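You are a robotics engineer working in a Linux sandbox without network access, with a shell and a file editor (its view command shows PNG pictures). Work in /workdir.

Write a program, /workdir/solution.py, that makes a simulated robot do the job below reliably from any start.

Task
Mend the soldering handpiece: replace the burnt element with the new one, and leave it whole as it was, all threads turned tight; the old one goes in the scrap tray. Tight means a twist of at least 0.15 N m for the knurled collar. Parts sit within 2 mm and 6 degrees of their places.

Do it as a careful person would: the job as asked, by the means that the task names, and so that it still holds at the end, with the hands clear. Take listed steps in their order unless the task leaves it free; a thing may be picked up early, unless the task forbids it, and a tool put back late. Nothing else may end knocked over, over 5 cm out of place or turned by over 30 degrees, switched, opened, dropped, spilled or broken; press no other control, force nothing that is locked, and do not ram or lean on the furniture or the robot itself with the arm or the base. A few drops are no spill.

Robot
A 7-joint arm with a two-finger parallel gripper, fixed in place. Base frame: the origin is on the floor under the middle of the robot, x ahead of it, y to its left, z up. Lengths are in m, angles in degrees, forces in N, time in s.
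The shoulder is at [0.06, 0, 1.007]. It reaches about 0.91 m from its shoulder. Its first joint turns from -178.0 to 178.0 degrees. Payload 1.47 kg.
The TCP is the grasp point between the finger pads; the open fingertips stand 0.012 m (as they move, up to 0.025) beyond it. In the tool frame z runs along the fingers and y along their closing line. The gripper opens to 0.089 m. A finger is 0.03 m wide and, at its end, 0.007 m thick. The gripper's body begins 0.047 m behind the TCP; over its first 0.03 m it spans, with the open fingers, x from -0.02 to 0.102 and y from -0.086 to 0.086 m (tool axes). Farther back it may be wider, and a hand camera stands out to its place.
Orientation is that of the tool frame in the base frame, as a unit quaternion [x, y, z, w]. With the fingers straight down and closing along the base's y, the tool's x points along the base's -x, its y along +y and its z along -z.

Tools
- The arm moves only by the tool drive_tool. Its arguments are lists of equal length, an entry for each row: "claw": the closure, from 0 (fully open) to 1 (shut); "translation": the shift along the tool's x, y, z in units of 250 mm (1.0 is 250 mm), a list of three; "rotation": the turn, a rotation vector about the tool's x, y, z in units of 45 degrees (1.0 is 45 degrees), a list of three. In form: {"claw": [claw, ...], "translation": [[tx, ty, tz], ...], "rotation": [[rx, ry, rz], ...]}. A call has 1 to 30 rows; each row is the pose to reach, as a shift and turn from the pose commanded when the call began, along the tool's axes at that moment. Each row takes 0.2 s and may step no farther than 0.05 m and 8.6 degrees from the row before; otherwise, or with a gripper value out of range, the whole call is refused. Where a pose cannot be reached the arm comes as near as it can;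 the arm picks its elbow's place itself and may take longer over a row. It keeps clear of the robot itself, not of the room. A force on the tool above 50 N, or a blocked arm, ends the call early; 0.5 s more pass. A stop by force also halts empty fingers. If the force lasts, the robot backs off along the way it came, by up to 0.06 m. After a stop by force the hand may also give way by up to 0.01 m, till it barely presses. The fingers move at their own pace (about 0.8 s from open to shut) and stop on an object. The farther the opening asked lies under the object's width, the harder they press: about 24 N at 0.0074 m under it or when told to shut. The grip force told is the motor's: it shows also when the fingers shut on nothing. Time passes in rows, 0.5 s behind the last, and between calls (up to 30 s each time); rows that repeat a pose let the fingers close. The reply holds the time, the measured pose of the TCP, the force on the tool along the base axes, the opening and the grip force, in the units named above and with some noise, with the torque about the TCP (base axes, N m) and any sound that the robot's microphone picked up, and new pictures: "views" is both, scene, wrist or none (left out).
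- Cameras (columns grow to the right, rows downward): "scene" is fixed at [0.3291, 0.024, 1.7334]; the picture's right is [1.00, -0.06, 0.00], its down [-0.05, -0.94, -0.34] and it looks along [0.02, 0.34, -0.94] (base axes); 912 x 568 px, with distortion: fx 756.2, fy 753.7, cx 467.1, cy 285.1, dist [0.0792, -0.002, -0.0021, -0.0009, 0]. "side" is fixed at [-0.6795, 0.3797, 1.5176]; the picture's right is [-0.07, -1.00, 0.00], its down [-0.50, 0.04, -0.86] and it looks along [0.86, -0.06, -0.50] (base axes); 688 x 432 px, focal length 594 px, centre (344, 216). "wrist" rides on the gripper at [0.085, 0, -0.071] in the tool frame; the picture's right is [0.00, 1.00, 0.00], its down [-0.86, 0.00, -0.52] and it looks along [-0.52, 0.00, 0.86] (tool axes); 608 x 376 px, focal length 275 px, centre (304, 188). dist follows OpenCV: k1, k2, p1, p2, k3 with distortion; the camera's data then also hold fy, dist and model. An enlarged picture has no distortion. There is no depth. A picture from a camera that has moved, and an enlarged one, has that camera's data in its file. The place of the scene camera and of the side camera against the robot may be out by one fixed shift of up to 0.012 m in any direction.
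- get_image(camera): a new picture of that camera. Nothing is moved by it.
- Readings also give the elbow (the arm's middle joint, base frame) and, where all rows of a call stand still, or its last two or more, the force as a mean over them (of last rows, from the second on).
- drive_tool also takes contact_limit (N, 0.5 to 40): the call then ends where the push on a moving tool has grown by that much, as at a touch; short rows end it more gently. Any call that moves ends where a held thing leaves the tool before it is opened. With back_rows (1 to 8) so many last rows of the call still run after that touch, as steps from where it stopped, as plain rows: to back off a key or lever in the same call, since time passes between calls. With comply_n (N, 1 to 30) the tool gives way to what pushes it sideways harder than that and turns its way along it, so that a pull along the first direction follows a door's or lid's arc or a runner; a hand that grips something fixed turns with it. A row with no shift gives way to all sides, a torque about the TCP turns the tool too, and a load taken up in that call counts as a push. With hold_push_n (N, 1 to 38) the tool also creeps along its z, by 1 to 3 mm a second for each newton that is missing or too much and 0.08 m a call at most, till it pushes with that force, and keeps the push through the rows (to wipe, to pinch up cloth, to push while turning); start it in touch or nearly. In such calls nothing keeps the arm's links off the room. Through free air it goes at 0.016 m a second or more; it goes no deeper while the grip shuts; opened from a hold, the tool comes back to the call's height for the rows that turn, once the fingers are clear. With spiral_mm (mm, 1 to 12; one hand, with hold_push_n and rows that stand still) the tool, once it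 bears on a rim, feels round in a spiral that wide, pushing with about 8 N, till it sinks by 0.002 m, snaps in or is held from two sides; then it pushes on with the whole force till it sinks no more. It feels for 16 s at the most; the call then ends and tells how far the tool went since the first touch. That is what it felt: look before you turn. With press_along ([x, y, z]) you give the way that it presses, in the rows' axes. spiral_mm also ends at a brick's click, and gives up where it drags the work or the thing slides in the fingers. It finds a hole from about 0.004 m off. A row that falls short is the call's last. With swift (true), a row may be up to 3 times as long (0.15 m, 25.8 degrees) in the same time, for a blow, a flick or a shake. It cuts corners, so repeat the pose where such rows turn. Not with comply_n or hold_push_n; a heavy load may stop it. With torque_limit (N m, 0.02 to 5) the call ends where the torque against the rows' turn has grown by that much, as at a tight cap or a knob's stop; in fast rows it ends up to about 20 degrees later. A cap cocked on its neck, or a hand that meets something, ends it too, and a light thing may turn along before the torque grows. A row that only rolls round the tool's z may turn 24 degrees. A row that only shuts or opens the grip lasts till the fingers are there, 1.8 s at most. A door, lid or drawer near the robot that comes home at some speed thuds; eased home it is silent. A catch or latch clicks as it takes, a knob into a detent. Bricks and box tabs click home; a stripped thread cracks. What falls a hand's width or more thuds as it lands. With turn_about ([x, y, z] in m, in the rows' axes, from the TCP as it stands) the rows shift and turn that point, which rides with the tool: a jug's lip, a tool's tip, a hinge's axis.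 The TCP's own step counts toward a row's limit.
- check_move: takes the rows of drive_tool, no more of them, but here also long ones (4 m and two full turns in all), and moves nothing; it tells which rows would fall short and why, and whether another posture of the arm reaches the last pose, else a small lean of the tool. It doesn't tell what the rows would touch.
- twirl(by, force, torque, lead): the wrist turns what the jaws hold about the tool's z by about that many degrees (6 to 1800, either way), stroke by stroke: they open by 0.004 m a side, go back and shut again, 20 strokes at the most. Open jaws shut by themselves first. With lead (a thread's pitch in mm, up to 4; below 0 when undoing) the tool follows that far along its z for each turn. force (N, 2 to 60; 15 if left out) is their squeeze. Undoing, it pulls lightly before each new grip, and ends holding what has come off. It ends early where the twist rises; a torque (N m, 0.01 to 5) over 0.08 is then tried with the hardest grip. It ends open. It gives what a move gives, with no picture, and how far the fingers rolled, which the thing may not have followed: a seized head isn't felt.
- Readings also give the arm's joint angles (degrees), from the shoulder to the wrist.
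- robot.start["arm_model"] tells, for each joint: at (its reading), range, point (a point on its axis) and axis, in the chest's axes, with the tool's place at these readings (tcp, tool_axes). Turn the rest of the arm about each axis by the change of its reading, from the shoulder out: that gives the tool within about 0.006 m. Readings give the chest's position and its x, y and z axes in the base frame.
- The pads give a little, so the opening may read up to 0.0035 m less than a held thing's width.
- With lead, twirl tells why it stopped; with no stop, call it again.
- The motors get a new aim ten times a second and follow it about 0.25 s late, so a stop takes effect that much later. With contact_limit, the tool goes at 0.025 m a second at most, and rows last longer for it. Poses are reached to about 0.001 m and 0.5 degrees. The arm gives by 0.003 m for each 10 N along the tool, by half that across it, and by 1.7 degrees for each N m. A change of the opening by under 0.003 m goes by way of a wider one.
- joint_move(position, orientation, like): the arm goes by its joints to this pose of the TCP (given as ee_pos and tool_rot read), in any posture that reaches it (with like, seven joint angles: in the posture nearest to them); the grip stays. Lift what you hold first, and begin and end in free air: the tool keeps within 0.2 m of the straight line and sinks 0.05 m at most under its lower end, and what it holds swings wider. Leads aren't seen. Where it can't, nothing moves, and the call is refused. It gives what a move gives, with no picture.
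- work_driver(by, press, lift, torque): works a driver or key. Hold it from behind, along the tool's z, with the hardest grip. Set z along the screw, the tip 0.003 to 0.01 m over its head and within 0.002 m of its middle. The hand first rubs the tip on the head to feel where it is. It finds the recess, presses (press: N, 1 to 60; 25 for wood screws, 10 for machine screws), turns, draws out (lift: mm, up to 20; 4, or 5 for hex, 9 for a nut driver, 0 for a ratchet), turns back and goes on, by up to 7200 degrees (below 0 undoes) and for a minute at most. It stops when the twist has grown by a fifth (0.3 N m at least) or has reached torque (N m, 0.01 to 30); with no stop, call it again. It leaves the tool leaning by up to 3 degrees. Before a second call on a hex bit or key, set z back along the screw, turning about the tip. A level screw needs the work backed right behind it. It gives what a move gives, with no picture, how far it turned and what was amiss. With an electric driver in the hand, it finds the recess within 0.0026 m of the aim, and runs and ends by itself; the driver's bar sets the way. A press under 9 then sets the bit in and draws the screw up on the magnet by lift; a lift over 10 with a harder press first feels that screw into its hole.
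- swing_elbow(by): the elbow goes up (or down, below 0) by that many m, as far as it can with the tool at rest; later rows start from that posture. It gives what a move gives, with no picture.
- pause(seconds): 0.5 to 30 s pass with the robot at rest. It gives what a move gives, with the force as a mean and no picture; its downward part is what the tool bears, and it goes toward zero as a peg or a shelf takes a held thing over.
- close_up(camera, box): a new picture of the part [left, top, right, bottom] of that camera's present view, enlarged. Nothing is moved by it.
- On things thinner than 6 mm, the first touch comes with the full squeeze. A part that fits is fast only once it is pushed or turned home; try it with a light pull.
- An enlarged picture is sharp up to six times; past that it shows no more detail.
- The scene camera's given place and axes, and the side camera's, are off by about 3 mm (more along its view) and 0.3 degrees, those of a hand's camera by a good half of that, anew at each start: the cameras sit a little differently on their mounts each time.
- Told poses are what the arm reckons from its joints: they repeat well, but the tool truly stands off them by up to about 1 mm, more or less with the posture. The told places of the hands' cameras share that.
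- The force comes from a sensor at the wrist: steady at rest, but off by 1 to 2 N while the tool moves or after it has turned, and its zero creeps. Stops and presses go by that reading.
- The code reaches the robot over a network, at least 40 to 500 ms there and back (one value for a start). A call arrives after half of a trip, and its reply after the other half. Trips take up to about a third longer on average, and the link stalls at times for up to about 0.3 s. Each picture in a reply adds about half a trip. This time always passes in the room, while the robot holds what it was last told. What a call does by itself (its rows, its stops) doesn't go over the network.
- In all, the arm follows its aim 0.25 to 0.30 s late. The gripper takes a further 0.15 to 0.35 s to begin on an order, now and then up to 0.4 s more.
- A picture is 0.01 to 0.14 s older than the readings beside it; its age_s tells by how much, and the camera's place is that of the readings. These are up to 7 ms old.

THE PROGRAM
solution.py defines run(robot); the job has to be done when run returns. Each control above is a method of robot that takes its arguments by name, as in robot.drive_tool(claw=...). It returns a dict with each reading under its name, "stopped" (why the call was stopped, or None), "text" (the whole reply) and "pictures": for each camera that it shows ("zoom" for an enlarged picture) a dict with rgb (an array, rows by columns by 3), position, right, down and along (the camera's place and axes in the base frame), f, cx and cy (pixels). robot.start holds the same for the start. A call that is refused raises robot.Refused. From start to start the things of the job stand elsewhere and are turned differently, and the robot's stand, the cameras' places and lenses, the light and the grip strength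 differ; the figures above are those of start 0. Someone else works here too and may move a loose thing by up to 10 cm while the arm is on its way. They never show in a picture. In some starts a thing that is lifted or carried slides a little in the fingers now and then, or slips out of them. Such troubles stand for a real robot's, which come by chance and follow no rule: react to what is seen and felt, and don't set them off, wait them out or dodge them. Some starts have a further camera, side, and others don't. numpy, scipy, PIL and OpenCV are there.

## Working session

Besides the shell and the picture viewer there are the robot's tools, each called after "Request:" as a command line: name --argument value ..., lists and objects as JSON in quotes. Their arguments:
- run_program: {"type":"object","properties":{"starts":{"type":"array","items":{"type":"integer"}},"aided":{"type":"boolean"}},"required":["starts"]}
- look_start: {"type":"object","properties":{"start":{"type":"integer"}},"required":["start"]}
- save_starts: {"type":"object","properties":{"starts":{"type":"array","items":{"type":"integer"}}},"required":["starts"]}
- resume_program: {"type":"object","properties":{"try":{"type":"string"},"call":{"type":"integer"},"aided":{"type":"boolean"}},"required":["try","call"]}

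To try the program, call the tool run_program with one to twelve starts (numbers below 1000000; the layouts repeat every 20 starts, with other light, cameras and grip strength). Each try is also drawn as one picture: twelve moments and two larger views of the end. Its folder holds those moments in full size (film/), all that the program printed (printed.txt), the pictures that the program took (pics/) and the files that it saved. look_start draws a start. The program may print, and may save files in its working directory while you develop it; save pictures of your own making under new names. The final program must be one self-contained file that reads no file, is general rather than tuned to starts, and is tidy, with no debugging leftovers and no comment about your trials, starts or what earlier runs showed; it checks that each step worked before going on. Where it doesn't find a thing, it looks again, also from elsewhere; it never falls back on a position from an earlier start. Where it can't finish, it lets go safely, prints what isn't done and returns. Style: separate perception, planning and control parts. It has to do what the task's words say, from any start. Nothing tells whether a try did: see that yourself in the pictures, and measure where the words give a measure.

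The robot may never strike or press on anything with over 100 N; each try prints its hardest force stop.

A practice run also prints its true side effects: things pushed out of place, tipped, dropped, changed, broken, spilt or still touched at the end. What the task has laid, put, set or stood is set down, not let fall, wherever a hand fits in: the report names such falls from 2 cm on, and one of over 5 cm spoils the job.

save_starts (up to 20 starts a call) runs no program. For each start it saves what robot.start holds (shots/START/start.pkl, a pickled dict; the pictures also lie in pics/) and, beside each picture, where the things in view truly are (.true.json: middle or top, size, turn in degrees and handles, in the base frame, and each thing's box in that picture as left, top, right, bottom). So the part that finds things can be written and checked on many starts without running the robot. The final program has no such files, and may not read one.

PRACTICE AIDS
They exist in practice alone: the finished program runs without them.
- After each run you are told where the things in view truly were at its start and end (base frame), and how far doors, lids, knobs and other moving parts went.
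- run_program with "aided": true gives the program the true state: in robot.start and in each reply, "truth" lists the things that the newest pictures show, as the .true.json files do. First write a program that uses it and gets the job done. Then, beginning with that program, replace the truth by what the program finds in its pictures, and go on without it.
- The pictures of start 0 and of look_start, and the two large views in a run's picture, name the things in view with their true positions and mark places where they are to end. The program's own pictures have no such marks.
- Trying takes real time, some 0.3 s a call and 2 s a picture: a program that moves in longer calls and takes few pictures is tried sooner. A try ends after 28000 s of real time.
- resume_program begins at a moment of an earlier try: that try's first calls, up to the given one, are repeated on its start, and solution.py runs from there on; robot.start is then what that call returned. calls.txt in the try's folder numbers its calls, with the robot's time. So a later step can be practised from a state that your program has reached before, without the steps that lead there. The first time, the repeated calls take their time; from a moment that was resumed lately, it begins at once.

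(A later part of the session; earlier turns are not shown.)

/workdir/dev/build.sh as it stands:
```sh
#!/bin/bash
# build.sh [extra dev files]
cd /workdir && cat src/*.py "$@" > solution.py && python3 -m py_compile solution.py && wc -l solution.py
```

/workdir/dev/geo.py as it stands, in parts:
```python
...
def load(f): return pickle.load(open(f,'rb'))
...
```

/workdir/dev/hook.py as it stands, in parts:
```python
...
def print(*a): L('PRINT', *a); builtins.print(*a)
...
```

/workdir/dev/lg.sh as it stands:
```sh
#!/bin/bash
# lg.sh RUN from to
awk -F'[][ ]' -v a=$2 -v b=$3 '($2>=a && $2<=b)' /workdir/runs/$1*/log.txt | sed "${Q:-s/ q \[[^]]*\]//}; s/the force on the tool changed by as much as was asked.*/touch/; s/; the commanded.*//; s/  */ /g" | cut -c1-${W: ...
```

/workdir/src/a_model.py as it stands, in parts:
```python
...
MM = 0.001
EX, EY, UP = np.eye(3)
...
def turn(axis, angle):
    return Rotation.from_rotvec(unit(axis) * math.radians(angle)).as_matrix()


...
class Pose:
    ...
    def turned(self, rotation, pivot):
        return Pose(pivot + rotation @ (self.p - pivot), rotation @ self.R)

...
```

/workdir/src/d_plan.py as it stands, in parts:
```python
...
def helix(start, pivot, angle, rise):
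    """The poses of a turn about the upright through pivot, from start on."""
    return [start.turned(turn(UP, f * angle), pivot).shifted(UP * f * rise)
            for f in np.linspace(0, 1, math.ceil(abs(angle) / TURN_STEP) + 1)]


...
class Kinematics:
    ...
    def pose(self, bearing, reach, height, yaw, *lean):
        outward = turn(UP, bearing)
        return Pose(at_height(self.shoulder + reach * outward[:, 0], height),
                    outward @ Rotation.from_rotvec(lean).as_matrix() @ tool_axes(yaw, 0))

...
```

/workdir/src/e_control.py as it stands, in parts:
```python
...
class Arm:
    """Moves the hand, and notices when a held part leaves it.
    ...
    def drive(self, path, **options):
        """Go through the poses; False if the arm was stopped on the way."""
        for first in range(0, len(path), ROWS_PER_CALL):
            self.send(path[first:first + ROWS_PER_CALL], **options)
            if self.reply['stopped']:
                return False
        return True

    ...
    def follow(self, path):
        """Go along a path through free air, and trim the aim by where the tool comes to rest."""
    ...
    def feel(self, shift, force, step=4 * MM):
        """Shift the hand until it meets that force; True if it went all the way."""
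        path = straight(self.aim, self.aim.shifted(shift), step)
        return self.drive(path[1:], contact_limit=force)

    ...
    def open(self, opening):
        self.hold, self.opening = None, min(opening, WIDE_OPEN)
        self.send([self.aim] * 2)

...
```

Request:
run_program --starts '[24,26,35,27]' --aided true

```text
start 24: the program ran to its end; ended at 1178 s after 497 calls; force stops 0; side effects: none; picture: runs/016_start24/film.png
truly, at the start (base frame, m): copper soldering bit middle [0.286, 0.442, 0.91], turned -45.0 degrees; steel barrel middle [0.286, 0.442, 0.885], turned -45.0 degrees; new element middle [0.15, 0.484, 0.787], turned -47.0 degrees; knurled collar middle [0.286, 0.442, 0.853], turned -45.0 degrees; scrap top [0.412, 0.361, 0.744], turned -67.0 degrees
truly, at the end (base frame, m): copper soldering bit middle [0.287, 0.442, 0.91], turned -58.0 degrees; steel barrel middle [0.287, 0.442, 0.885], turned -54.0 degrees; new element middle [0.286, 0.442, 0.875], turned -66.0 degrees; knurled collar middle [0.286, 0.442, 0.853], turned -96.0 degrees; burnt element middle [0.41, 0.361, 0.748], turned -179.0 degrees; scrap top [0.412, 0.361, 0.744], turned -67.0 degrees; scrap tray middle [0.412, 0.361, 0.754], turned -67.0 degrees; black peg rest middle [0.202, 0.537, 0.756], turned -47.0 degrees; leaflet middle [0.476, 0.621, 0.873], turned -46.0 degrees; repaired tuner middle [0.579, 0.234, 0.749], turned -50.0 degrees; remote control middle [0.467, 0.12, 0.748], turned -41.0 degrees
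truly, parts that move: white return box inner wall turns from 90 (shut) to 0 (open) degrees: -0 at the start, -0 to -0 on the way, -0 at the end; white return box wall top turns from 90 (shut) to 0 (open) degrees: -0 at the start, -0 to -0 on the way, -0 at the end; white return box front wall turns from 90 (shut) to 0 (open) degrees: -0 at the start, -0 to -0 on the way, -0 at the end; white return box left front ear turns from 90 (shut) to 0 (open) degrees: -0 at the start, -0 to -0 on the way, -0 at the end; white return box right front ear turns from 90 (shut) to 0 (open) degrees: -0 at the start, -0 to -0 on the way, -0 at the end
Trouble: the arm fell short of its aim.
The handpiece is mended.
BREAK [-0.07 -0.14 -0.1  -0.2  -0.19 -0.24 -0.26 -0.22 -0.21 -0.24 -0.15 -0.17 -0.17 -0.19]

start 26: the program ran to its end; ended at 1213 s after 453 calls; force stops 0; side effects: none; picture: runs/016_start26/film.png
truly, at the start (base frame, m): copper soldering bit middle [0.392, 0.548, 0.91], turned -45.0 degrees; steel barrel middle [0.392, 0.548, 0.885], turned -45.0 degrees; new element middle [0.176, 0.585, 0.787], turned -67.0 degrees; knurled collar middle [0.392, 0.548, 0.853], turned -45.0 degrees; scrap top [0.512, 0.417, 0.744], turned -73.0 degrees; black peg rest middle [0.25, 0.616, 0.756], turned -67.0 degrees
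truly, at the end (base frame, m): copper soldering bit middle [0.393, 0.548, 0.91], turned -102.0 degrees; steel barrel middle [0.392, 0.548, 0.885], turned -52.0 degrees; new element middle [0.392, 0.548, 0.875], turned -87.0 degrees; knurled collar middle [0.392, 0.548, 0.853], turned -124.0 degrees; burnt element middle [0.51, 0.418, 0.748], turned 180.0 degrees; scrap top [0.512, 0.417, 0.744], turned -73.0 degrees; black peg rest middle [0.25, 0.616, 0.756], turned -67.0 degrees; scrap tray middle [0.512, 0.417, 0.754], turned -73.0 degrees; leaflet middle [0.598, 0.692, 0.873], turned -45.0 degrees; repaired tuner middle [0.685, 0.34, 0.749], turned -50.0 degrees; remote control middle [0.573, 0.226, 0.748], turned -41.0 degrees
truly, parts that move: white return box inner wall turns from 90 (shut) to 0 (open) degrees: -0 at the start, -0 to -0 on the way, -0 at the end; white return box wall top turns from 90 (shut) to 0 (open) degrees: -0 at the start, -0 to -0 on the way, -0 at the end; white return box front wall turns from 90 (shut) to 0 (open) degrees: -0 at the start, -0 to -0 on the way, -0 at the end; white return box left front ear turns from 90 (shut) to 0 (open) degrees: -0 at the start, -0 to -0 on the way, -0 at the end; white return box right front ear turns from 90 (shut) to 0 (open) degrees: -0 at the start, -0 to -0 on the way, -0 at the end
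Trouble: the collar has left the fingers.
The handpiece is mended.
BREAK [-0.06 -0.14 -0.15 -0.11 -0.11 -0.08 -0.02 -0.01 -0.03 -0.06 -0.02 -0.07 -0.12 -0.11]

start 35: the program ran to its end; ended at 1068 s after 498 calls; force stops 0; side effects: none; picture: runs/016_start35/film.png
truly, at the start (base frame, m): copper soldering bit middle [0.499, 0.442, 0.91], turned -45.0 degrees; steel barrel middle [0.499, 0.442, 0.885], turned -45.0 degrees; new element middle [0.361, 0.43, 0.787], turned -43.0 degrees; knurled collar middle [0.499, 0.442, 0.853], turned -45.0 degrees; scrap top [0.576, 0.378, 0.744], turned -14.0 degrees
truly, at the end (base frame, m): copper soldering bit middle [0.498, 0.442, 0.91], turned 18.0 degrees; steel barrel middle [0.498, 0.442, 0.885], turned -45.0 degrees; new element middle [0.499, 0.442, 0.875], turned -53.0 degrees; knurled collar middle [0.499, 0.442, 0.853], turned -95.0 degrees; burnt element middle [0.575, 0.377, 0.748], turned 21.0 degrees; scrap top [0.576, 0.378, 0.744], turned -14.0 degrees; black peg rest middle [0.415, 0.489, 0.756], turned -43.0 degrees; scrap tray middle [0.576, 0.378, 0.754], turned -14.0 degrees; leaflet middle [0.657, 0.58, 0.873], turned -45.0 degrees; repaired tuner middle [0.791, 0.234, 0.749], turned -50.0 degrees; remote control middle [0.679, 0.12, 0.748], turned -41.0 degrees
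truly, parts that move: white return box inner wall turns from 90 (shut) to 0 (open) degrees: -0 at the start, -0 to -0 on the way, -0 at the end; white return box wall top turns from 90 (shut) to 0 (open) degrees: -0 at the start, -0 to -0 on the way, -0 at the end; white return box front wall turns from 90 (shut) to 0 (open) degrees: -0 at the start, -0 to -0 on the way, -0 at the end; white return box left front ear turns from 90 (shut) to 0 (open) degrees: -0 at the start, -0 to -0 on the way, -0 at the end; white return box right front ear turns from 90 (shut) to 0 (open) degrees: -0 at the start, -0 to -0 on the way, -0 at the end
The handpiece is mended.
BREAK [-0.08 -0.04 -0.09 -0.04 -0.14 -0.09 -0.21 -0.14 -0.19 -0.22 -0.18 -0.2  -0.12 -0.18]

start 27: the program ran to its end; ended at 1082 s after 489 calls; force stops 0; side effects: none; picture: runs/016_start27/film.png
truly, at the start (base frame, m): copper soldering bit middle [0.428, 0.442, 0.91], turned -45.0 degrees; steel barrel middle [0.428, 0.442, 0.885], turned -45.0 degrees; new element middle [0.243, 0.434, 0.787], turned -29.0 degrees; knurled collar middle [0.428, 0.442, 0.853], turned -45.0 degrees; scrap top [0.541, 0.306, 0.744], turned -115.0 degrees; black peg rest middle [0.282, 0.505, 0.756], turned -29.0 degrees
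truly, at the end (base frame, m): copper soldering bit middle [0.428, 0.442, 0.91], turned -17.0 degrees; steel barrel middle [0.428, 0.442, 0.885], turned -49.0 degrees; new element middle [0.428, 0.442, 0.875], turned -38.0 degrees; knurled collar middle [0.428, 0.442, 0.853], turned -35.0 degrees; burnt element middle [0.539, 0.306, 0.748], turned -112.0 degrees; scrap top [0.541, 0.306, 0.744], turned -115.0 degrees; black peg rest middle [0.282, 0.505, 0.756], turned -29.0 degrees; leaflet middle [0.622, 0.576, 0.873], turned -47.0 degrees; scrap tray middle [0.541, 0.306, 0.754], turned -115.0 degrees; repaired tuner middle [0.72, 0.234, 0.749], turned -50.0 degrees; remote control middle [0.608, 0.12, 0.748], turned -41.0 degrees
truly, parts that move: white return box inner wall turns from 90 (shut) to 0 (open) degrees: -0 at the start, -0 to -0 on the way, -0 at the end; white return box wall top turns from 90 (shut) to 0 (open) degrees: -0 at the start, -0 to -0 on the way, -0 at the end; white return box front wall turns from 90 (shut) to 0 (open) degrees: -0 at the start, -0 to -0 on the way, -0 at the end; white return box left front ear turns from 90 (shut) to 0 (open) degrees: -0 at the start, -0 to -0 on the way, -0 at the end; white return box right front ear turns from 90 (shut) to 0 (open) degrees: -0 at the start, -0 to -0 on the way, -0 at the end
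Trouble: the collar has left the fingers.
The handpiece is mended.
BREAK [-0.13 -0.09 -0.13 -0.11 -0.08 -0.1  -0.1  -0.03 -0.   -0.07 -0.11 -0.14 -0.19 -0.19]
```

```bash
cd /workdir && python3 dev/dig.py 016 | cut -c1-330
```

```text
016_start24 s32 s79 m96 m95 m79 m95 m81 m96 m94 m79 m95 m81 f92 d97 
  @36 collar peg: SHORT@44 
  !! @47 Trouble: the arm fell short of its aim. FREE_HAND@47 RESURVEY@49 J f93 d73 
  @65 collar peg: H96 H94 G78 f88 d86 
  @159 barrel peg: P91 B69 B91 H92 H91 G85 f91 d89 
  @197 soldering bit peg: P98 H88 H92 G89 SPIRAL@218 f93 d88 P96 H88 H95 G80 SPIRAL@245 f96 d92 
  @251 burnt element scrap: P91 <pop> H80 f88 d87 
  @273 new element seat: P90 H85 H97 S78 SPIRAL@293 <snap> f98 d90 PUSH_HOME@299 
  @299 new element seat: P95 
  @312 soldering bit seat: P94 H87 H90 S82 f96 d91 
  @335 barrel seat: P95 H90 H91 S74 f87 d93 
  @359 collar seat: P83 H87 H82 S79 SPIRAL@378 f81 d87 SCREW_COLLAR@384 t.34 t.32 t.01 f95 d54 f69 d66 RESURVEY@458 f89 d86 
  @472 burnt element scrap: 
  !! @472 The handpiece is mended. FREE_HAND@472 t.02 t-0.05 t-0.12 t-0.08 t-0.17 t-0.17 t-0.21 t-0.23 t-0.19 t-0.18 t-0.21 t-0.12 t-0.15 t-0.14 t-0.16 
  !! @495 BREAK [-0.07 -0.14 -0.1  -0.2  -0.19 -0.24 -0.26 -0.22 -0.21 -0.24 -0.15 -0.17 -0.17 -0.19] 1177s cpu104
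016_start26 s32 s81 m93 m93 m81 m91 m80 m93 m93 m81 m91 m81 f96 d99 
  @36 collar peg: H96 H92 G76 f100 d92 
  @116 barrel peg: P92 B70 B89 H90 H86 G84 f95 d94 
  @154 soldering bit peg: P98 H86 H81 G92 f94 d95 
  @179 burnt element scrap: P85 <pop> H93 f89 d87 
  @201 new element seat: P95 H92 H90 S79 <snap> f94 d95 PUSH_HOME@225 
  @225 new element seat: P93 
  @238 soldering bit seat: P95 H88 H87 S81 f97 d93 
  @261 barrel seat: P98 H88 H90 S75 f88 d89 
  @285 collar seat: P100 H91 <thud> 
  !! @297 Trouble: the collar has left the fingers. FREE_HAND@297 RESURVEY@299 f61 d45 f79 d21 f21 d26 f24 f100 d80 
  @323 collar seat: P100 H91 H97 S73 SPIRAL@343 f94 d73 SCREW_COLLAR@349 t.22 t.20 t.15 t.17 t.13 t.16 t.24 t.32 t.36 t.08 f92 J d58 RESURVEY@414 f88 d72 
  @428 burnt element scrap: 
  !! @428 The handpiece is mended. FREE_HAND@428 t-0.03 t-0.09 t-0.17 t-0.18 t-0.13 t-0.14 t-0.11 t-0.05 t-0.03 t-0.06 t-0.09 t-0.05 t-0.10 t-0.15 t-0.14 
  !! @451 BREAK [-0.06 -0.14 -0.15 -0.11 -0.11 -0.08 -0.02 -0.01 -0.03 -0.06 -0.02 -0.07 -0.12 -0.11] 1213s cpu108
016_start27 s78 m96 m92 m81 m96 m80 m96 m92 m81 m96 m80 f94 d94 
  @32 collar peg: H95 
  !! @140 Trouble: the collar has left the fingers. FREE_HAND@140 RESURVEY@142 J f61 d49 f81 d17 f25 d25 f25 f86 d82 
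  @167 collar peg: 
  @167 barrel peg: P93 B71 B93 H92 H81 G90 f87 d96 
  @205 soldering bit peg: P97 H83 H92 G90 f92 d91 
  @229 burnt element scrap: P88 <pop> H92 f85 d80 
  @251 new element seat: P91 H94 H94 S77 SPIRAL@271 <snap> f98 d88 PUSH_HOME@277 
  @277 new element seat: P96 
  @290 soldering bit seat: P92 H89 H87 S77 f94 d95 
  @313 barrel seat: P92 H86 H93 S74 f86 d88 
  @337 collar seat: P84 H84 H83 S72 f73 d71 SCREW_COLLAR@361 t.01 t-0.05 t-0.08 t-0.05 t-0.02 t-0.00 t-0.00 t-0.09 t-0.04 t-0.00 t-0.04 t-0.05 t.02 t.02 t-0.00 t-0.06 t-0.04 t.28 t.25 t.01 f94 d57 RESURVEY@448 f89 d92 
  @462 burnt element scrap: 
  !! @462 The handpiece is mended. FREE_HAND@462 J t-0.02 t-0.15 t-0.11 t-0.15 t-0.13 t-0.09 t-0.11 t-0.11 t-0.05 t-0.02 t-0.09 t-0.13 t-0.16 t-0.21 t-0.21 
  !! @487 BREAK [-0.13 -0.09 -0.13 -0.11 -0.08 -0.1  -0.1  -0.03 -0.   -0.07 -0.11 -0.14 -0.19 -0.19] 1082s cpu101
016_start35 s31 s78 m95 m91 m82 m94 m83 m95 m91 m82 m94 m83 f95 d98 
  @36 collar peg: H95 H94 G81 f100 d82 
  @115 barrel peg: P97 B75 B97 H91 H94 G92 f90 d95 
  @153 soldering bit peg: P97 H84 H85 G94 f96 d92 
  @177 burnt element scrap: P90 <pop> H89 f90 d93 
  @200 new element seat: P91 H89 H91 S87 <snap> f96 d99 PUSH_HOME@223 
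  @223 new element seat: P93 
  @236 soldering bit seat: P97 H82 H85 S85 f97 d90 
  @259 barrel seat: P97 H91 H91 S75 f88 d86 
  @283 collar seat: P100 H95 H96 S87 f92 d57 SCREW_COLLAR@307 t.14 t.14 t.14 t.16 t.16 t.12 t.10 t.11 t.08 t.08 t.07 t.06 t.07 t.07 t-0.00 t.03 t.01 t-0.03 t-0.02 t-0.07 t-0.03 t-0.06 t-0.08 t-0.09 t-0.11 t-0.08 t-0.12 t-0.17 t-0.18 t-0.16 t-0.18 t-0.17 t-0.21 t-0.24 t-0.30 t-0.32 t-0.32 t-0.35 t-0.35 t-0.34 t-0.33 t-0.37 t-0.34
  @473 burnt element scrap: 
  !! @473 The handpiece is mended. FREE_HAND@473 t.00 t-0.07 t-0.03 t-0.08 t-0.03 t-0.12 t-0.08 t-0.20 t-0.12 t-0.18 t-0.21 t-0.17 t-0.19 t-0.11 t-0.17 
  !! @496 BREAK [-0.08 -0.04 -0.09 -0.04 -0.14 -0.09 -0.21 -0.14 -0.19 -0.22 -0.18 -0.2  -0.12 -0.18] 1068s cpu87
```

```bash
cd /workdir && n=$(grep -o "^\[[0-9]* [0-9]*s\] >> tighten" runs/016_start26/log.txt | tail -1| tr -d '[' | cut -d' ' -f1);  W=150 dev/lg.sh 016_start26 $((n-3)) 999 | grep -v "FIT\|overviews" | sed 's/tighten<screw_collar//; s/_after<run//' | paste -sd' ' | sed 's/\[[0-9]* [0-9]*s\] twist/tw/g; s/\[\([0-9]*\) [0-9]*s\]/\n\1/g'
```

```text
395 open<release 2 tip [392.3 548.2 850.2] F [0.1, 0.4, -0.3] Mz 0.06 w 0.0415  
396 screw_collar<screw_on 20 tip [392.5 549. 850.2] F [-0.2, 0.0, -0.2] Mz -0.02 w 0.0415  
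397 open<grip 2 tip [391.7 548.9 850.6] F [-1.2, -1.2, 0.7] Mz 0.0 w 0.0281  
398 screw_collar<screw_on 19 tip [393.1 548.7 850.3] F [2.4, 4.4, -0.5] Mz 0.04 w 0.0281 stopped in row 18: the torque grew by the amount aske 
398 >> tighten 
399  2 tip [392.7 548.6 850.3] F [2.6, 2.4, -0.4] Mz 0.24 w 0.0281  tw 0.226 
400  2 tip [392.3 548.5 850.3] F [1.5, 0.3, -0.6] Mz 0.2 w 0.0281  tw 0.204 
401  2 tip [391.9 548.3 850.5] F [2.6, 0.5, 0.0] Mz 0.15 w 0.0276  tw 0.156 
402  2 tip [391.4 548.3 850.5] F [0.4, 0.1, -0.3] Mz 0.17 w 0.0276  tw 0.170 
403  2 tip [391. 547.9 850.4] F [-0.5, 0.1, -0.1] Mz 0.14 w 0.0276  tw 0.137 
404  2 tip [391.3 548.3 850.4] F [-1.5, 1.2, -0.5] Mz 0.19 w 0.0271  tw 0.169 
405  2 tip [391.6 548.3 850.4] F [0.3, 2.0, -0.8] Mz 0.27 w 0.0271  tw 0.245 
406  2 tip [391.6 548.4 850.6] F [-0.2, 0.5, -0.6] Mz 0.33 w 0.0269  tw 0.323 
407  2 tip [391.2 548.4 850.6] F [-0.2, 0.8, -0.7] Mz 0.38 w 0.0271  tw 0.369 
408 open<release 2 tip [391.6 547.7 850.4] F [0.1, 0.2, -0.6] Mz 0.09 w 0.0413  tw 0.088 
409 go<rise 10 tip [391.9 548.7 959.1] F [0.4, 0.4, -0.5] Mz 0.07 w 0.0413  
409 >> locate collar 
411 go<regroup 10 tip [ 391.3 549.8 1078.4] F [0.0, 0.4, -0.7] Mz 0.07 w 0.0413  
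412 jump<jump 0 tip [ 391.6 549. 1078.1] F [0.2, 0.4, -0.7] Mz 0.07 w 0.0413  
413 travel<examine 19 tip [438. 471.4 985. ] F [1.7, 1.1, 0.2] Mz 0.25 w 0.0413  
414 >> resurvey 
424 >> locate burnt element 
425 travel<examine 10 tip [492.8 388.9 832.2] F [0.6, 0.5, -0.3] Mz 0.1 w 0.0413  
427 travel<examine 23 tip [536.5 396. 830.4] F [1.7, 1.2, 0.0] Mz 0.28 w 0.0413  
428 >> bring burnt element scrap 
428 PRINT The handpiece is mended. 
428 >> free_hand 
429 open<free_hand 2 tip [536.5 396.1 830.8] F [1.7, 1.4, -0.1] Mz 0.28 w 0.048  
430 go<rise 15 tip [ 536.4 395.5 1019.4] F [1.8, 1.1, -0.2] Mz 0.27 w 0.048  
431 open<reach_collar 2 tip [ 536.4 395.5 1019.2] F [1.7, 1.1, -0.2] Mz 0.27 w 0.0415  
432 travel<approach 16 tip [392.6 549. 963. ] F [-0.2, 0.3, -0.5] Mz 0.08 w 0.0415  
434 feel<approach 1 tip [392.6 548.8 963. ] F [-0.3, -0.1, 0.0] Mz 0.01 w 0.0415  
435 go<reach_down 3 tip [392.6 548.8 963. ] F [0.0, -0.1, -0.1] Mz 0.01 w 0.0415  
436 feel<reach_down 29 tip [392.9 548.5 850.6] F [-0.1, 0.3, 0.1] Mz -0.03 w 0.0415  tw -0.034 
437 open<grip 2 tip [392.9 548.3 850.9] F [0.7, 0.0, -0.1] Mz 0.03 w 0.0281  
438  2 tip [392.9 548.3 850.8] F [0.4, 0.1, -0.1] Mz -0.09 w 0.0276  tw -0.091 
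439  2 tip [392.8 548.2 850.7] F [0.6, -0.2, 0.2] Mz -0.18 w 0.0276  tw -0.177 
440  2 tip [392.9 548.1 850.7] F [0.3, 0.2, -0.1] Mz -0.18 w 0.0276  tw -0.182 
441  2 tip [392.9 548.2 850.7] F [0.4, 0.8, 0.3] Mz -0.13 w 0.0276  tw -0.139 
442  2 tip [392.9 548.2 850.7] F [0.6, 0.5, 0.1] Mz -0.14 w 0.0276  tw -0.145 
443  2 tip [393. 548.2 850.8] F [2.3, 1.2, 0.1] Mz -0.1 w 0.0276  tw -0.111 
444  2 tip [392.8 548.5 851. ] F [0.6, -0.2, 0.2] Mz -0.06 w 0.0276  tw -0.057 
445  2 tip [392.8 548.5 851.1] F [0.2, -0.9, -0.1] Mz -0.05 w 0.0276  tw -0.039 
446  2 tip [392.6 548.4 851. ] F [0.3, 0.5, 0.1] Mz -0.06 w 0.0276  tw -0.066 
447  2 tip [392.6 548.1 850.8] F [-0.1, -0.3, 0.3] Mz -0.1 w 0.0271  tw -0.097 
448  2 tip [392.6 548.2 850.8] F [-0.2, -1.4, 0.4] Mz -0.07 w 0.0271  tw -0.053 
449  2 tip [392.8 548.2 850.8] F [0.6, 0.8, -0.1] Mz -0.1 w 0.0271  tw -0.108 
450  2 tip [392.9 548.2 850.8] F [0.2, 0.0, 0.2] Mz -0.15 w 0.0271  tw -0.150 
451  2 tip [392.9 548.3 850.9] F [0.3, -0.1, 0.2] Mz -0.15 w 0.0271  tw -0.148 
451 PRINT BREAK [-0.06 -0.14 -0.15 -0.11 -0.11 -0.08 -0.02 -0.01 -0.03 -0.06 -0.02 -0.07 -0.12 -0.11] 
452 open<release 2 tip [392.9 548.3 850.9] F [0.2, 0.2, -0.1] Mz -0.03 w 0.0413  
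453 go<rise 10 tip [392.2 548. 959.3] F [0.1, 0.3, -0.1] Mz -0.03 w 0.0413  
453 cpu 108.658470556
```

```bash
cd /workdir && W=150 dev/lg.sh 016_start35 308 460 | grep -v "FIT\|overviews\|twist\|>>" | sed 's/tighten<screw_collar/T/; s/screw_collar<screw_on/S/; s/open<//; s/stopped in row/STOP/; s/: the torque.*//; s/ [0-9]*s\]//; s/tip \[[^]]*\]//; s/w 0.0[0-9]*//' | tr -d '[],' | tr -s ' ' | paste - - - - | cut -c1-200
```

```text
308 reach_collar 2 F -0.9 -4.3 0.2 Mz 0.28 	309 travel<approach 15 F -1.9 -4.1 0.7 Mz -0.34 	311 feel<approach 1 F 0.0 0.0 0.0 Mz -0.01 	312 go<reach_down 3 F 0.0 0.0 0.2 Mz 0.01 
313 feel<reach_down 27 F 0.2 -0.2 -0.3 Mz 0.01 	314 grip 2 F -0.5 -0.6 0.2 Mz 0.0 	315 S 19 F 0.9 2.1 0.3 Mz 0.14 STOP 8	316 T 2 F 0.5 2.1 -0.6 Mz 0.14 
317 T 2 F 0.4 2.4 -0.7 Mz 0.14 	318 T 2 F 0.8 2.7 -0.8 Mz 0.14 	319 T 2 F 1.2 2.3 -0.9 Mz 0.15 	320 T 2 F 0.6 2.7 -0.8 Mz 0.16 
321 T 2 F 1.0 2.6 -0.7 Mz 0.12 	322 T 2 F 0.6 2.9 -0.6 Mz 0.1 	323 T 2 F 1.0 2.9 -0.9 Mz 0.11 	324 T 2 F 0.9 3.4 -0.8 Mz 0.09 
325 T 2 F 0.8 2.6 -1.0 Mz 0.09 	326 T 2 F 1.1 3.3 -0.9 Mz 0.08 	327 T 2 F 1.0 3.1 -1.2 Mz 0.07 	328 T 2 F 0.7 3.3 -1.1 Mz 0.08 
329 T 2 F -0.7 3.7 -1.0 Mz 0.1 	330 T 2 F -0.7 3.5 -0.5 Mz 0.03 	331 T 2 F -0.9 3.7 -0.6 Mz 0.07 	332 release 2 F 2.0 3.3 -1.2 Mz 0.01 
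333 S 12 F -0.2 0.1 0.2 Mz 0.0 	334 grip 2 F -0.5 -0.3 0.2 Mz 0.03 	335 S 19 F 0.0 0.8 1.8 Mz -0.3 	336 release 2 F 2.8 4.1 -1.1 Mz -0.3 
337 S 20 F 0.4 -0.1 0.1 Mz 0.02 	338 grip 2 F -1.2 -2.0 0.2 Mz 0.0 	339 S 19 F 1.8 3.4 -1.0 Mz -0.01 STOP 13	340 T 2 F 1.3 3.8 -1.1 Mz -0.02 
341 T 2 F 1.4 4.3 -1.0 Mz -0.01 	342 T 2 F 1.6 3.6 -0.9 Mz -0.06 	343 T 2 F 1.9 4.5 -1.3 Mz -0.02 	344 T 2 F 2.0 3.8 -1.3 Mz -0.05 
345 T 2 F 1.9 4.3 -1.4 Mz -0.06 	346 T 2 F 2.1 4.3 -0.7 Mz -0.07 	347 T 2 F 2.1 4.3 -1.3 Mz -0.09 	348 T 2 F 2.4 3.7 -1.0 Mz -0.07 
349 T 2 F 2.3 4.1 -1.2 Mz -0.1 	350 T 2 F 3.8 4.4 -1.3 Mz -0.16 	351 T 2 F 3.2 2.5 -1.0 Mz -0.18 	352 T 2 F 3.6 3.2 -0.8 Mz -0.15 
353 T 2 F 3.4 2.0 -1.2 Mz -0.18 	354 T 2 F 3.6 1.4 -1.1 Mz -0.18 	355 T 2 F 3.8 1.6 -0.6 Mz -0.22 	356 release 2 F 2.5 4.2 -1.3 Mz -0.2 
357 S 17 F -0.1 0.3 0.1 Mz 0.02 	358 grip 2 F -1.5 -1.2 0.5 Mz 0.01 	359 S 19 F 5.2 5.5 -1.1 Mz -0.28 	360 release 2 F 2.6 4.2 -1.0 Mz -0.31 
361 S 20 F 0.3 0.1 -0.1 Mz 0.03 	362 grip 2 F 0.2 0.3 0.1 Mz 0.06 	363 S 19 F 2.9 4.1 -1.0 Mz -0.28 STOP 19	364 T 2 F 2.4 4.1 -0.9 Mz -0.25 
365 T 2 F 2.9 5.0 -1.2 Mz -0.26 	366 T 2 F 2.6 4.8 -0.6 Mz -0.26 	367 T 2 F 2.7 5.0 -1.1 Mz -0.29 	368 T 2 F 2.8 4.7 -1.1 Mz -0.29 
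369 T 2 F 2.6 4.5 -0.7 Mz -0.28 	370 T 2 F 2.8 5.1 -0.8 Mz -0.26 	371 T 2 F 2.6 4.5 -0.8 Mz -0.31 	372 T 2 F 2.8 4.3 -0.8 Mz -0.28 
373 T 2 F 2.6 4.6 -1.3 Mz -0.27 	374 T 2 F 2.9 4.9 -1.1 Mz -0.28 	375 T 2 F 2.7 4.5 -1.0 Mz -0.29 	376 T 2 F 2.6 4.6 -0.8 Mz -0.29 
377 T 2 F 2.7 4.3 -0.8 Mz -0.27 	378 T 2 F 2.6 4.5 0.1 Mz -0.26 	379 T 2 F 3.2 4.7 -1.0 Mz -0.28 	380 release 2 F 2.2 3.7 -1.1 Mz -0.33 
381 S 24 F 0.1 -0.1 0.3 Mz 0.0 	382 grip 2 F 1.5 1.4 0.6 Mz -0.04 	383 S 19 F 1.5 2.8 -1.0 Mz -0.01 STOP 13	384 T 2 F 1.6 3.7 -1.3 Mz -0.02 
385 T 2 F 1.7 3.4 -1.4 Mz 0.0 	386 T 2 F 1.3 3.7 -1.5 Mz -0.01 	387 T 2 F 1.3 3.9 -1.2 Mz -0.05 	388 T 2 F 2.1 3.3 -1.4 Mz -0.05 
389 T 2 F 1.5 4.1 -1.4 Mz -0.06 	390 T 2 F 1.9 4.0 -1.3 Mz -0.08 	391 T 2 F 1.8 4.3 -1.4 Mz -0.08 	392 T 2 F 2.1 3.9 -1.4 Mz -0.09 
393 T 2 F 2.8 3.3 -1.4 Mz -0.1 	394 T 2 F 2.5 3.5 -1.3 Mz -0.13 	395 T 2 F 4.3 4.1 -1.4 Mz -0.17 	396 T 2 F 3.9 1.7 -1.0 Mz -0.19 
397 T 2 F 4.3 1.7 -0.7 Mz -0.19 	398 T 2 F 3.6 1.2 -0.7 Mz -0.21 	399 T 2 F 5.4 3.3 -1.5 Mz -0.19 	400 release 2 F 2.6 3.8 -1.2 Mz -0.19 
401 S 17 F 0.1 -0.2 0.1 Mz -0.02 	402 grip 2 F 0.7 0.6 0.3 Mz -0.06 	403 S 19 F 3.7 3.2 -1.6 Mz -0.28 	404 release 2 F 2.7 4.2 -1.6 Mz -0.31 
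405 S 20 F 0.1 0.3 -0.3 Mz 0.03 	406 grip 2 F -1.9 -1.1 -0.2 Mz 0.03 	407 S 19 F 2.7 3.1 -1.4 Mz -0.29 STOP 19	408 T 2 F 2.4 3.6 -1.5 Mz -0.28 
409 T 2 F 2.8 4.5 -1.4 Mz -0.29 	410 T 2 F 2.3 4.3 -1.1 Mz -0.31 	411 T 2 F 2.5 4.7 -1.4 Mz -0.29 	412 T 2 F 2.2 4.4 -1.2 Mz -0.31 
413 T 2 F 2.5 4.6 -1.3 Mz -0.3 	414 T 2 F 2.6 4.7 -1.4 Mz -0.28 	415 T 2 F 2.4 4.3 -1.3 Mz -0.27 	416 T 2 F 2.7 4.6 -1.3 Mz -0.29 
417 T 2 F 2.7 4.9 -0.8 Mz -0.32 	418 T 2 F 2.5 4.5 -1.3 Mz -0.3 	419 T 2 F 2.3 4.5 -1.3 Mz -0.34 	420 T 2 F 2.4 4.4 -1.4 Mz -0.3 
421 T 2 F 2.2 4.6 -1.2 Mz -0.3 	422 T 2 F 2.3 4.8 -1.3 Mz -0.31 	423 T 2 F 2.6 4.4 -1.4 Mz -0.28 	424 release 2 F 2.3 3.7 -1.3 Mz -0.31 
425 S 24 F -0.4 0.1 -0.2 Mz -0.02 	426 grip 2 F 2.1 0.3 -0.1 Mz -0.05 	427 S 19 F 3.0 3.3 -0.1 Mz -0.31 	428 release 2 F 2.7 3.5 -1.6 Mz -0.26 
429 S 20 F 0.2 0.0 0.0 Mz 0.0 	430 grip 2 F -0.7 -0.9 -0.1 Mz -0.02 	431 S 19 F 2.8 3.0 -1.3 Mz -0.25 STOP 19	432 T 2 F 2.9 4.1 -1.1 Mz -0.24 
433 T 2 F 2.6 4.1 -0.8 Mz -0.27 	434 T 2 F 2.4 4.3 -0.7 Mz -0.29 	435 T 2 F 2.4 4.8 -0.8 Mz -0.28 	436 T 2 F 2.6 4.5 -1.0 Mz -0.27 
437 T 2 F 2.3 4.5 -0.7 Mz -0.29 	438 T 2 F 2.6 4.0 -0.3 Mz -0.31 	439 T 2 F 3.0 4.7 -0.4 Mz -0.31 	440 T 2 F 2.6 4.5 -0.9 Mz -0.28 
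441 T 2 F 2.6 4.4 -0.7 Mz -0.31 	442 T 2 F 2.1 3.9 -0.5 Mz -0.32 	443 T 2 F 2.7 4.9 -0.8 Mz -0.33 	444 T 2 F 2.2 4.2 -0.1 Mz -0.31 
445 T 2 F 2.4 4.5 -0.7 Mz -0.31 	446 T 2 F 2.8 4.8 -0.5 Mz -0.3 	447 T 2 F 3.8 5.2 -0.8 Mz -0.33 	448 release 2 F 2.5 3.7 -0.7 Mz -0.33 
449 S 24 F 0.0 0.1 0.3 Mz 0.0 	450 grip 2 F 1.6 1.8 0.2 Mz 0.0 	451 S 19 F 1.3 3.6 -0.2 Mz -0.12 STOP 11	452 T 2 F 1.6 2.2 -1.2 Mz 0.2 
453 T 2 F 2.4 2.8 -0.8 Mz 0.25 	454 T 2 F 1.9 2.6 -1.0 Mz 0.37 	455 release 2 F 1.9 3.3 -0.9 Mz 0.02 	456 go<rise 10 F 1.6 3.1 -1.1 Mz 0.0 
458 travel<examine 26 F 3.7 1.7 -2.9 Mz 0.09 			
```

```bash
cd /workdir && grep CAL runs/016_start26/log.txt | tail -1; cat > dev/x_curve.py <<'E'
def _run0(robot):
    arm = Arm(robot); pivot = np.array([.39249, .54863, .74]); out = []
    arm.open(0.0)
    arm.drive(helix(arm.aim, pivot, -115, -0.9 * MM))
    arm.open(0.0415); arm.follow(helix(arm.aim, pivot, 115, 0)); arm.feel(UP * 1e-5, 4); start = arm.aim
    def rec(tag, a, pic=True):
        r = arm.reply; y = None
        if pic:
            t = {t['name']: t for t in robot.get_image(camera='wrist')['truth']}.get('knurled collar'); y = t and (t['yaw'], t['centre'][2])
        out.append((tag, a, y, r['contact_force'], r['moment'], arm.pose.p, arm.pose.R, arm.width, r['text'][-80:] if 'heard' in r['text'] else ''))
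    at = lambda a: start.turned(turn(UP, a), pivot)
    for a in range(0, -81, -8): arm.drive([at(a)] * 3); rec('zero', a, False)
    arm.follow(helix(arm.aim, pivot, 80, 0)); arm.drive([start] * 2); arm.open(0.0)
    for a in range(0, -81, -2): arm.drive([at(a)] * 3); rec('in', a)
    for a in range(-80, 1, 2): arm.drive([at(a)] * 3); rec('out', a)
    pickle.dump(out, open('curve.pkl', 'wb'))
E
bash dev/build.sh dev/hook.py dev/x_curve.py
```

```text
[22 52s] CAL [392.44 548.69 853.15] mount [-1.78  0.66 -1.67]
2030 solution.py
```

Request:
resume_program --try "016_start26" --call 396 --aided true

```text
start 26: the program ran to its end; ended at 1304 s after 183 calls; force stops 0; side effects: si collar is still touched; picture: runs/017_start26/film.png
truly, at the start (base frame, m): copper soldering bit middle [0.392, 0.548, 0.91], turned -45.0 degrees; steel barrel middle [0.392, 0.548, 0.885], turned -45.0 degrees; new element middle [0.176, 0.585, 0.787], turned -67.0 degrees; knurled collar middle [0.392, 0.548, 0.853], turned -45.0 degrees; scrap top [0.512, 0.417, 0.744], turned -73.0 degrees; black peg rest middle [0.25, 0.616, 0.756], turned -67.0 degrees
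truly, at the end (base frame, m): copper soldering bit middle [0.393, 0.548, 0.91], turned -102.0 degrees; steel barrel middle [0.393, 0.548, 0.885], turned -51.0 degrees; new element middle [0.392, 0.548, 0.875], turned -87.0 degrees; knurled collar middle [0.392, 0.548, 0.853], turned -87.0 degrees; scrap top [0.512, 0.417, 0.744], turned -73.0 degrees; scrap tray middle [0.512, 0.417, 0.754], turned -73.0 degrees; black peg rest middle [0.25, 0.616, 0.756], turned -67.0 degrees; leaflet middle [0.598, 0.692, 0.873], turned -45.0 degrees; repaired tuner middle [0.685, 0.34, 0.749], turned -50.0 degrees; remote control middle [0.573, 0.226, 0.748], turned -41.0 degrees
truly, parts that move: white return box inner wall turns from 90 (shut) to 0 (open) degrees: -0 at the start, -0 to -0 on the way, -0 at the end; white return box wall top turns from 90 (shut) to 0 (open) degrees: -0 at the start, -0 to -0 on the way, -0 at the end; white return box front wall turns from 90 (shut) to 0 (open) degrees: -0 at the start, -0 to -0 on the way, -0 at the end; white return box left front ear turns from 90 (shut) to 0 (open) degrees: -0 at the start, -0 to -0 on the way, -0 at the end; white return box right front ear turns from 90 (shut) to 0 (open) degrees: -0 at the start, -0 to -0 on the way, -0 at the end
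```

```bash
cd /workdir && cat > dev/u6.py <<'E'
import pickle,numpy as np,sys,glob
np.set_printoptions(precision=2,suppress=True,linewidth=200)
o=pickle.load(open(glob.glob('runs/'+sys.argv[1]+'*/curve.pkl')[0],'rb'))
Z=[r for r in o if r[0]=='zero']; za=np.array([r[1] for r in Z])[::-1]; zv=np.array([list(r[3])+list(r[4]) for r in Z])[::-1]
for r in Z[::2]: print('zero',r[1],'Ftool',np.array(r[3])@r[6],'Mtool',np.array(r[4])@r[6],'M',r[4])
for r in o:
    if r[0]=='zero' or (r[1]%4 and r[1]<-44 and r[0]=='in') or (r[1]%4 and r[1]>-50 and r[0]=='out'): continue
    z=np.array([np.interp(r[1],za,zv[:,k]) for k in range(6)]); F=r[3]-z[:3]; M=r[4]-z[3:]
    T=M+np.cross(r[5]-[.39249,.54863,.853],F)
    print(r[0],r[1],r[2],'Tz %.2f'%T[2],'Tt',T@r[6],r[7],r[8])
E
python3 dev/u6.py 017
```

```text
zero 0 Ftool [-0.16 -0.15  0.02] Mtool [-0.02  0.02 -0.  ] M [0.03, 0.0, -0.01]
zero -16 Ftool [ 0.12  0.06 -0.05] Mtool [ 0.03 -0.02 -0.02] M [-0.03, 0.0, 0.03]
zero -32 Ftool [ 0.24  0.16 -0.09] Mtool [ 0.06 -0.05 -0.02] M [-0.06, 0.02, 0.05]
zero -48 Ftool [0.09 0.   0.05] Mtool [ 0.04 -0.04 -0.03] M [-0.04, 0.02, 0.05]
zero -64 Ftool [ 0.38 -0.24  0.45] Mtool [-0.   -0.1  -0.05] M [-0.1, 0.0, 0.04]
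zero -80 Ftool [ 0.36 -0.39  0.32] Mtool [-0.02 -0.12 -0.07] M [-0.13, 0.01, 0.05]
in 0 (-125.0, 0.853) Tz -0.03 Tt [-0.04  0.02  0.01] 0.0276 
in -2 (-125.0, 0.853) Tz 0.03 Tt [-0.11 -0.05 -0.1 ] 0.0276 
in -4 (-125.0, 0.853) Tz -0.07 Tt [-0.14 -0.05  0.  ] 0.0276 
in -6 (-125.0, 0.853) Tz 0.09 Tt [ 0.19 -0.07  0.01] 0.0271 
in -8 (-125.0, 0.853) Tz 0.13 Tt [ 0.1  -0.08 -0.1 ] 0.0271 
in -10 (-125.0, 0.853) Tz 0.18 Tt [ 0.04 -0.05 -0.18] 0.0269 
in -12 (-125.0, 0.853) Tz 0.27 Tt [ 0.03 -0.04 -0.3 ] 0.0271 
in -14 (-125.0, 0.853) Tz 0.31 Tt [ 0.23  0.05 -0.22] 0.0271 
in -16 (-126.0, 0.853) Tz 0.28 Tt [-0.07 -0.06 -0.36] 0.0276 
in -18 (-126.0, 0.853) Tz 0.30 Tt [ 0.08 -0.03 -0.3 ] 0.0276 
in -20 (-126.0, 0.853) Tz 0.24 Tt [-0.03  0.03 -0.3 ] 0.0276 
in -22 (-127.0, 0.853) Tz 0.28 Tt [ 0.23 -0.04 -0.19] 0.0281 
in -24 (-127.0, 0.853) Tz 0.16 Tt [-0.02  0.01 -0.2 ] 0.0281 
in -26 (-127.0, 0.853) Tz 0.19 Tt [ 0.19 -0.07 -0.11] 0.0281 
in -28 (-127.0, 0.853) Tz 0.16 Tt [ 0.05 -0.   -0.15] 0.0281 
in -30 (-127.0, 0.853) Tz 0.19 Tt [ 0.05 -0.02 -0.19] 0.0281 
in -32 (-127.0, 0.853) Tz 0.18 Tt [ 0.16  0.   -0.11] 0.0281 
in -34 (-127.0, 0.853) Tz 0.11 Tt [ 0.15 -0.03 -0.04] 0.0276 
in -36 (-127.0, 0.853) Tz 0.07 Tt [ 0.01  0.03 -0.07] 0.0276 
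in -38 (-127.0, 0.853) Tz 0.04 Tt [-0.02 -0.01 -0.06] 0.0276 
in -40 (-127.0, 0.853) Tz 0.07 Tt [-0.04  0.07 -0.1 ] 0.0271 
in -42 (-127.0, 0.853) Tz 0.14 Tt [-0.   -0.07 -0.16] 0.0271 
in -44 (-127.0, 0.853) Tz 0.24 Tt [ 0.06 -0.08 -0.24] 0.0271 
in -48 (-128.0, 0.853) Tz 0.25 Tt [ 0.05 -0.04 -0.26] 0.0276 
in -52 (-129.0, 0.853) Tz 0.31 Tt [ 0.1  -0.01 -0.3 ] 0.0276 
in -56 (-129.0, 0.853) Tz 0.17 Tt [-0.   -0.08 -0.2 ] 0.0281 
in -60 (-129.0, 0.853) Tz 0.22 Tt [ 0.04  0.01 -0.23] 0.0281 
in -64 (-129.0, 0.853) Tz 0.21 Tt [ 0.09  0.02 -0.2 ] 0.0281 
in -68 (-129.0, 0.853) Tz 0.10 Tt [ 0.16 -0.03 -0.03] 0.0276 
in -72 (-129.0, 0.853) Tz 0.07 Tt [ 0.16 -0.03  0.02] 0.0271 
in -76 (-129.0, 0.853) Tz 0.30 Tt [ 0.13  0.04 -0.27] 0.0271 
in -80 (-130.0, 0.853) Tz 0.37 Tt [ 0.03  0.01 -0.41] 0.0276 
out -80 (-130.0, 0.853) Tz 0.21 Tt [ 0.24  0.03 -0.1 ] 0.0276 
out -78 (-130.0, 0.853) Tz -0.04 Tt [-0.05  0.01  0.01] 0.0271 
out -76 (-130.0, 0.853) Tz -0.03 Tt [-0.07  0.07 -0.  ] 0.0271 
out -74 (-130.0, 0.853) Tz -0.13 Tt [-0.03 -0.02  0.14] 0.0271 
out -72 (-129.0, 0.853) Tz -0.19 Tt [0.1  0.03 0.28] 0.0271 
out -70 (-129.0, 0.853) Tz -0.22 Tt [-0.13  0.13  0.18] 0.0271 
out -68 (-128.0, 0.853) Tz -0.21 Tt [0.1  0.01 0.3 ] 0.0276 
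out -66 (-128.0, 0.853) Tz -0.30 Tt [-0.01  0.    0.34] 0.0276 
out -64 (-127.0, 0.853) Tz -0.14 Tt [ 0.08 -0.02  0.2 ] 0.0276 
out -62 (-126.0, 0.853) Tz -0.23 Tt [ 0.   -0.04  0.27] 0.0276 
out -60 (-126.0, 0.853) Tz -0.19 Tt [-0.1  -0.06  0.16] 0.0281 
out -58 (-126.0, 0.853) Tz -0.20 Tt [-0.13 -0.05  0.16] 0.0281 
out -56 (-125.0, 0.853) Tz -0.12 Tt [-0.1  -0.01  0.08] 0.0281 
out -54 (-125.0, 0.853) Tz -0.18 Tt [-0.19 -0.02  0.1 ] 0.0281 
out -52 (-124.0, 0.853) Tz -0.13 Tt [-0.07 -0.    0.11] 0.0281 
out -50 (-124.0, 0.853) Tz -0.08 Tt [-0.09  0.01  0.04] 0.0281 
out -48 (-124.0, 0.853) Tz -0.17 Tt [-0.19 -0.05  0.09] 0.0276 
out -44 (-124.0, 0.853) Tz -0.02 Tt [ 0.01 -0.03  0.03] 0.0276 
out -40 (-124.0, 0.853) Tz -0.07 Tt [0.05 0.06 0.11] 0.0271 
out -36 (-123.0, 0.853) Tz -0.27 Tt [-0.27  0.04  0.15] 0.0271 
out -32 (-120.0, 0.853) Tz -0.24 Tt [-0.23  0.08  0.14] 0.0271 
out -28 (-116.0, 0.853) Tz -0.23 Tt [-0.21  0.04  0.15] 0.0271 
out -24 (-112.0, 0.853) Tz -0.08 Tt [ 0.08 -0.05  0.14] 0.0271 
out -20 (-108.0, 0.853) Tz -0.04 Tt [0.1 0.  0.1] 0.0271 
out -16 (-103.0, 0.853) Tz -0.08 Tt [0.01 0.01 0.1 ] 0.0271 
out -12 (-99.0, 0.853) Tz -0.07 Tt [ 0.07 -0.08  0.12] 0.0271 
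out -8 (-95.0, 0.853) Tz 0.04 Tt [ 0.07 -0.05 -0.  ] 0.0271 
out -4 (-91.0, 0.853) Tz -0.03 Tt [-0.02 -0.02  0.03] 0.0271 
out 0 (-87.0, 0.853) Tz -0.01 Tt [ 0.05 -0.09  0.03] 0.0271 
```

```bash
cd /workdir && Q='s/x^//' W=260 dev/lg.sh 016_start24 33 48 | grep -v "FIT"; Q='s/x^//' W=200 dev/lg.sh 016_start24 66 76 | grep -v "FIT"; grep -h "jump<" runs/016*/log.txt | cut -c1-150 | head -12
```

```text
[33 89s] travel<examine 17 tip [149.5 490.8 887.6] F [0.9, -0.1, 0.0] Mz -0.01 w 0.0888 q [100 17 -21 104 3 69 -22] 
[35 95s] travel<examine 21 tip [158.1 486.7 887.1] F [1.3, 0.1, -0.1] Mz 0.02 w 0.0888 q [103 12 -31 113 18 60 63] 
[36 95s] >> bring collar peg
[36 95s] >> unscrew_collar
[37 100s] open<reach_collar 2 tip [158.1 486.8 887.1] F [0.9, 0.1, 0.1] Mz 0.01 w 0.0413 q [103 12 -31 113 18 60 63] 
[38 106s] travel<approach 24 tip [286.7 442.7 962.9] F [0.2, -0.2, 0.4] Mz 0.03 w 0.0413 q [106 -21 -48 142 7 23 -39] 
[40 107s] feel<approach 1 tip [286.8 442.8 963. ] F [-0.1, 0.1, -0.1] Mz -0.01 w 0.0413 q [106 -21 -48 142 7 23 -39] 
[41 108s] go<reach_down 3 tip [286.8 442.8 963. ] F [0.0, 0.0, 0.0] Mz 0.01 w 0.0413 q [106 -21 -48 142 7 23 -39] 
[42 115s] feel<reach_down 29 tip [286.6 442.6 849.9] F [0.0, 0.4, 0.4] Mz 0.0 w 0.0413 q [150 -17 -90 147 26 3 -60] 
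[43 117s] open<grip 2 tip [286.6 442.6 849.9] F [0.4, 0.3, 0.2] Mz 0.0 w 0.0269 q [150 -17 -90 148 26 3 -60] 
[44 120s] unscrew_collar<bring 14 tip [286. 441.8 850.1] F [-4.5, -0.9, 1.7] Mz 0.03 w 0.0269 q [176 -75 -93 92 -40 89 -96] out of reach, approached as far as the arm can: row 14 (row 14: joint 1 at its end (1 is at the shoulder); short by 0.003 m and 9.0 degr
[45 122s] follows_pull<unscrew_collar 2 tip [286. 441.9 850.1] F [-4.1, 2.8, -2.5] Mz -0.04 w 0.0269 q [176 -75 -93 93 -40 89 -96] 
[46 124s] open<release 2 tip [286.1 441.9 850.1] F [-0.7, 0.3, -0.3] Mz 0.02 w 0.0413 q [176 -75 -94 92 -40 89 -96] 
[47 128s] unscrew_collar<bring 15 tip [287.4 442.3 849.7] F [-0.1, 0.1, 0.0] Mz -0.01 w 0.0413 q [ 151 -23 -103 145 -59 1 20] 
[47 128s] PRINT Trouble: the arm fell short of its aim.
[47 128s] >> free_hand
[48 129s] open<free_hand 2 tip [287.3 442.2 849.7] F [-0.2, 0.1, 0.0] Mz -0.02 w 0.048 q [ 151 -23 -103 145 -59 2 20] 
[66 177s] open<reach_collar 2 tip [322.6 444.3 940.7] F [1.5, 0.3, -0.1] Mz 0.02 w 0.0413 q [ 57 27 -12 83 26 93 42] 
[67 182s] travel<approach 23 tip [286.9 442. 963.2] F [-0.1, 0.1, 0.1] Mz -0.01 w 0.0413 q [ 63 -14 -5 140 37 28 -60] 
[69 184s] feel<approach 1 tip [286.9 442.1 963.1] F [-0.1, 0.0, 0.0] Mz -0.01 w 0.0413 q [ 63 -14 -5 140 37 28 -60] 
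[70 185s] go<reach_down 3 tip [286.9 442.1 963.1] F [0.1, 0.0, 0.0] Mz 0.01 w 0.0413 q [ 63 -14 -5 140 37 28 -60] 
[71 192s] feel<reach_down 29 tip [286. 442.9 849.9] F [-0.1, 0.0, 0.0] Mz -0.01 w 0.0413 q [ 69 1 -6 142 71 16 -93] 
[72 193s] open<grip 2 tip [286.5 442.8 850. ] F [1.9, -0.1, 0.2] Mz -0.01 w 0.0272 q [ 69 1 -6 142 71 16 -93] 
[73 197s] unscrew_collar<bring 14 tip [286. 441.9 850.3] F [-0.1, -1.8, 0.0] Mz 0.07 w 0.0272 q [ 60 34 -12 88 27 89 -149] 
[74 198s] follows_pull<unscrew_collar 2 tip [286. 442. 850.3] F [0.0, -2.3, -5.0] Mz 0.06 w 0.0272 q [ 60 34 -12 88 27 88 -149] 
[75 200s] open<release 2 tip [286. 441.9 850.3] F [-0.4, 0.2, -0.3] Mz 0.03 w 0.0413 q [ 60 34 -11 88 27 88 -149] 
[76 204s] unscrew_collar<bring 15 tip [286. 442.8 850.6] F [-0.2, 0.1, -0.1] Mz -0.02 w 0.0413 q [ 69 1 -6 142 70 17 -92] 
[2 3s]    jump<jump 0 tip [ 345.5  318.4 1105.2] F [0.3, 0.2, 0.4] Mz 0.01 w 0.0888 q [ 49 -35  -1 134  -1  51   1] 
[4 6s]    jump<jump 0 tip [ 450.2  270.5 1105.3] F [0.3, -0.1, 0.7] Mz 0.02 w 0.0888 q [ 34 -25   1 126   0  49   0] 
[6 8s]    jump<jump 0 tip [ 305.8  405.9 1105.4] F [0.6, -0.1, 0.6] Mz 0.03 w 0.0888 q [ 57 -25   1 127   1  49  -1] 
[8 12s]    jump<jump 0 tip [ 256.1  243.  1105.2] F [0.4, 0.2, 0.8] Mz 0.02 w 0.0888 q [ 50 -60   0 146   1  64   0] 
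[10 14s]    jump<jump 0 tip [ 140.2  302.3 1105.1] F [0.4, 0.0, 0.2] Mz 0.03 w 0.0888 q [ 74 -59   1 145   1  64  -1] 
[51 137s]    jump<jump 0 tip [ 286.7  441.9 1077.7] F [0.1, -0.1, 0.0] Mz 0.01 w 0.048 q [ 58 -22   0 131  20  40 -35] 
[2 4s]    jump<jump 0 tip [ 455.2  376.8 1105.8] F [0.6, 1.0, 1.0] Mz 0.06 w 0.0888 q [ 45 -11  -1 114   0  47   0] 
[4 8s]    jump<jump 0 tip [ 587.8  330.4 1105.2] F [0.6, 0.6, 1.2] Mz 0.08 w 0.0888 q [38  3 -6 98  1 48 -1] 
[6 11s]    jump<jump 0 tip [ 410.5  515.1 1105.5] F [0.7, 1.0, 1.1] Mz 0.09 w 0.0888 q [49  4  7 98 -1 49  0] 
[8 17s]    jump<jump 0 tip [ 350.8  311.6 1105.3] F [0.8, 0.9, 1.0] Mz 0.08 w 0.0888 q [ 46 -35   1 134   1  51  -1] 
[10 20s]    jump<jump 0 tip [ 199.5  402.1 1105.4] F [0.4, 1.1, 1.4] Mz 0.07 w 0.0888 q [ 69 -35   1 134   1  52  -1] 
[412 1118s]    jump<jump 0 tip [ 391.6  549.  1078.1] F [0.2, 0.4, -0.7] Mz 0.07 w 0.0413 q [ 67  18   1  79 -28  69  68] 
```

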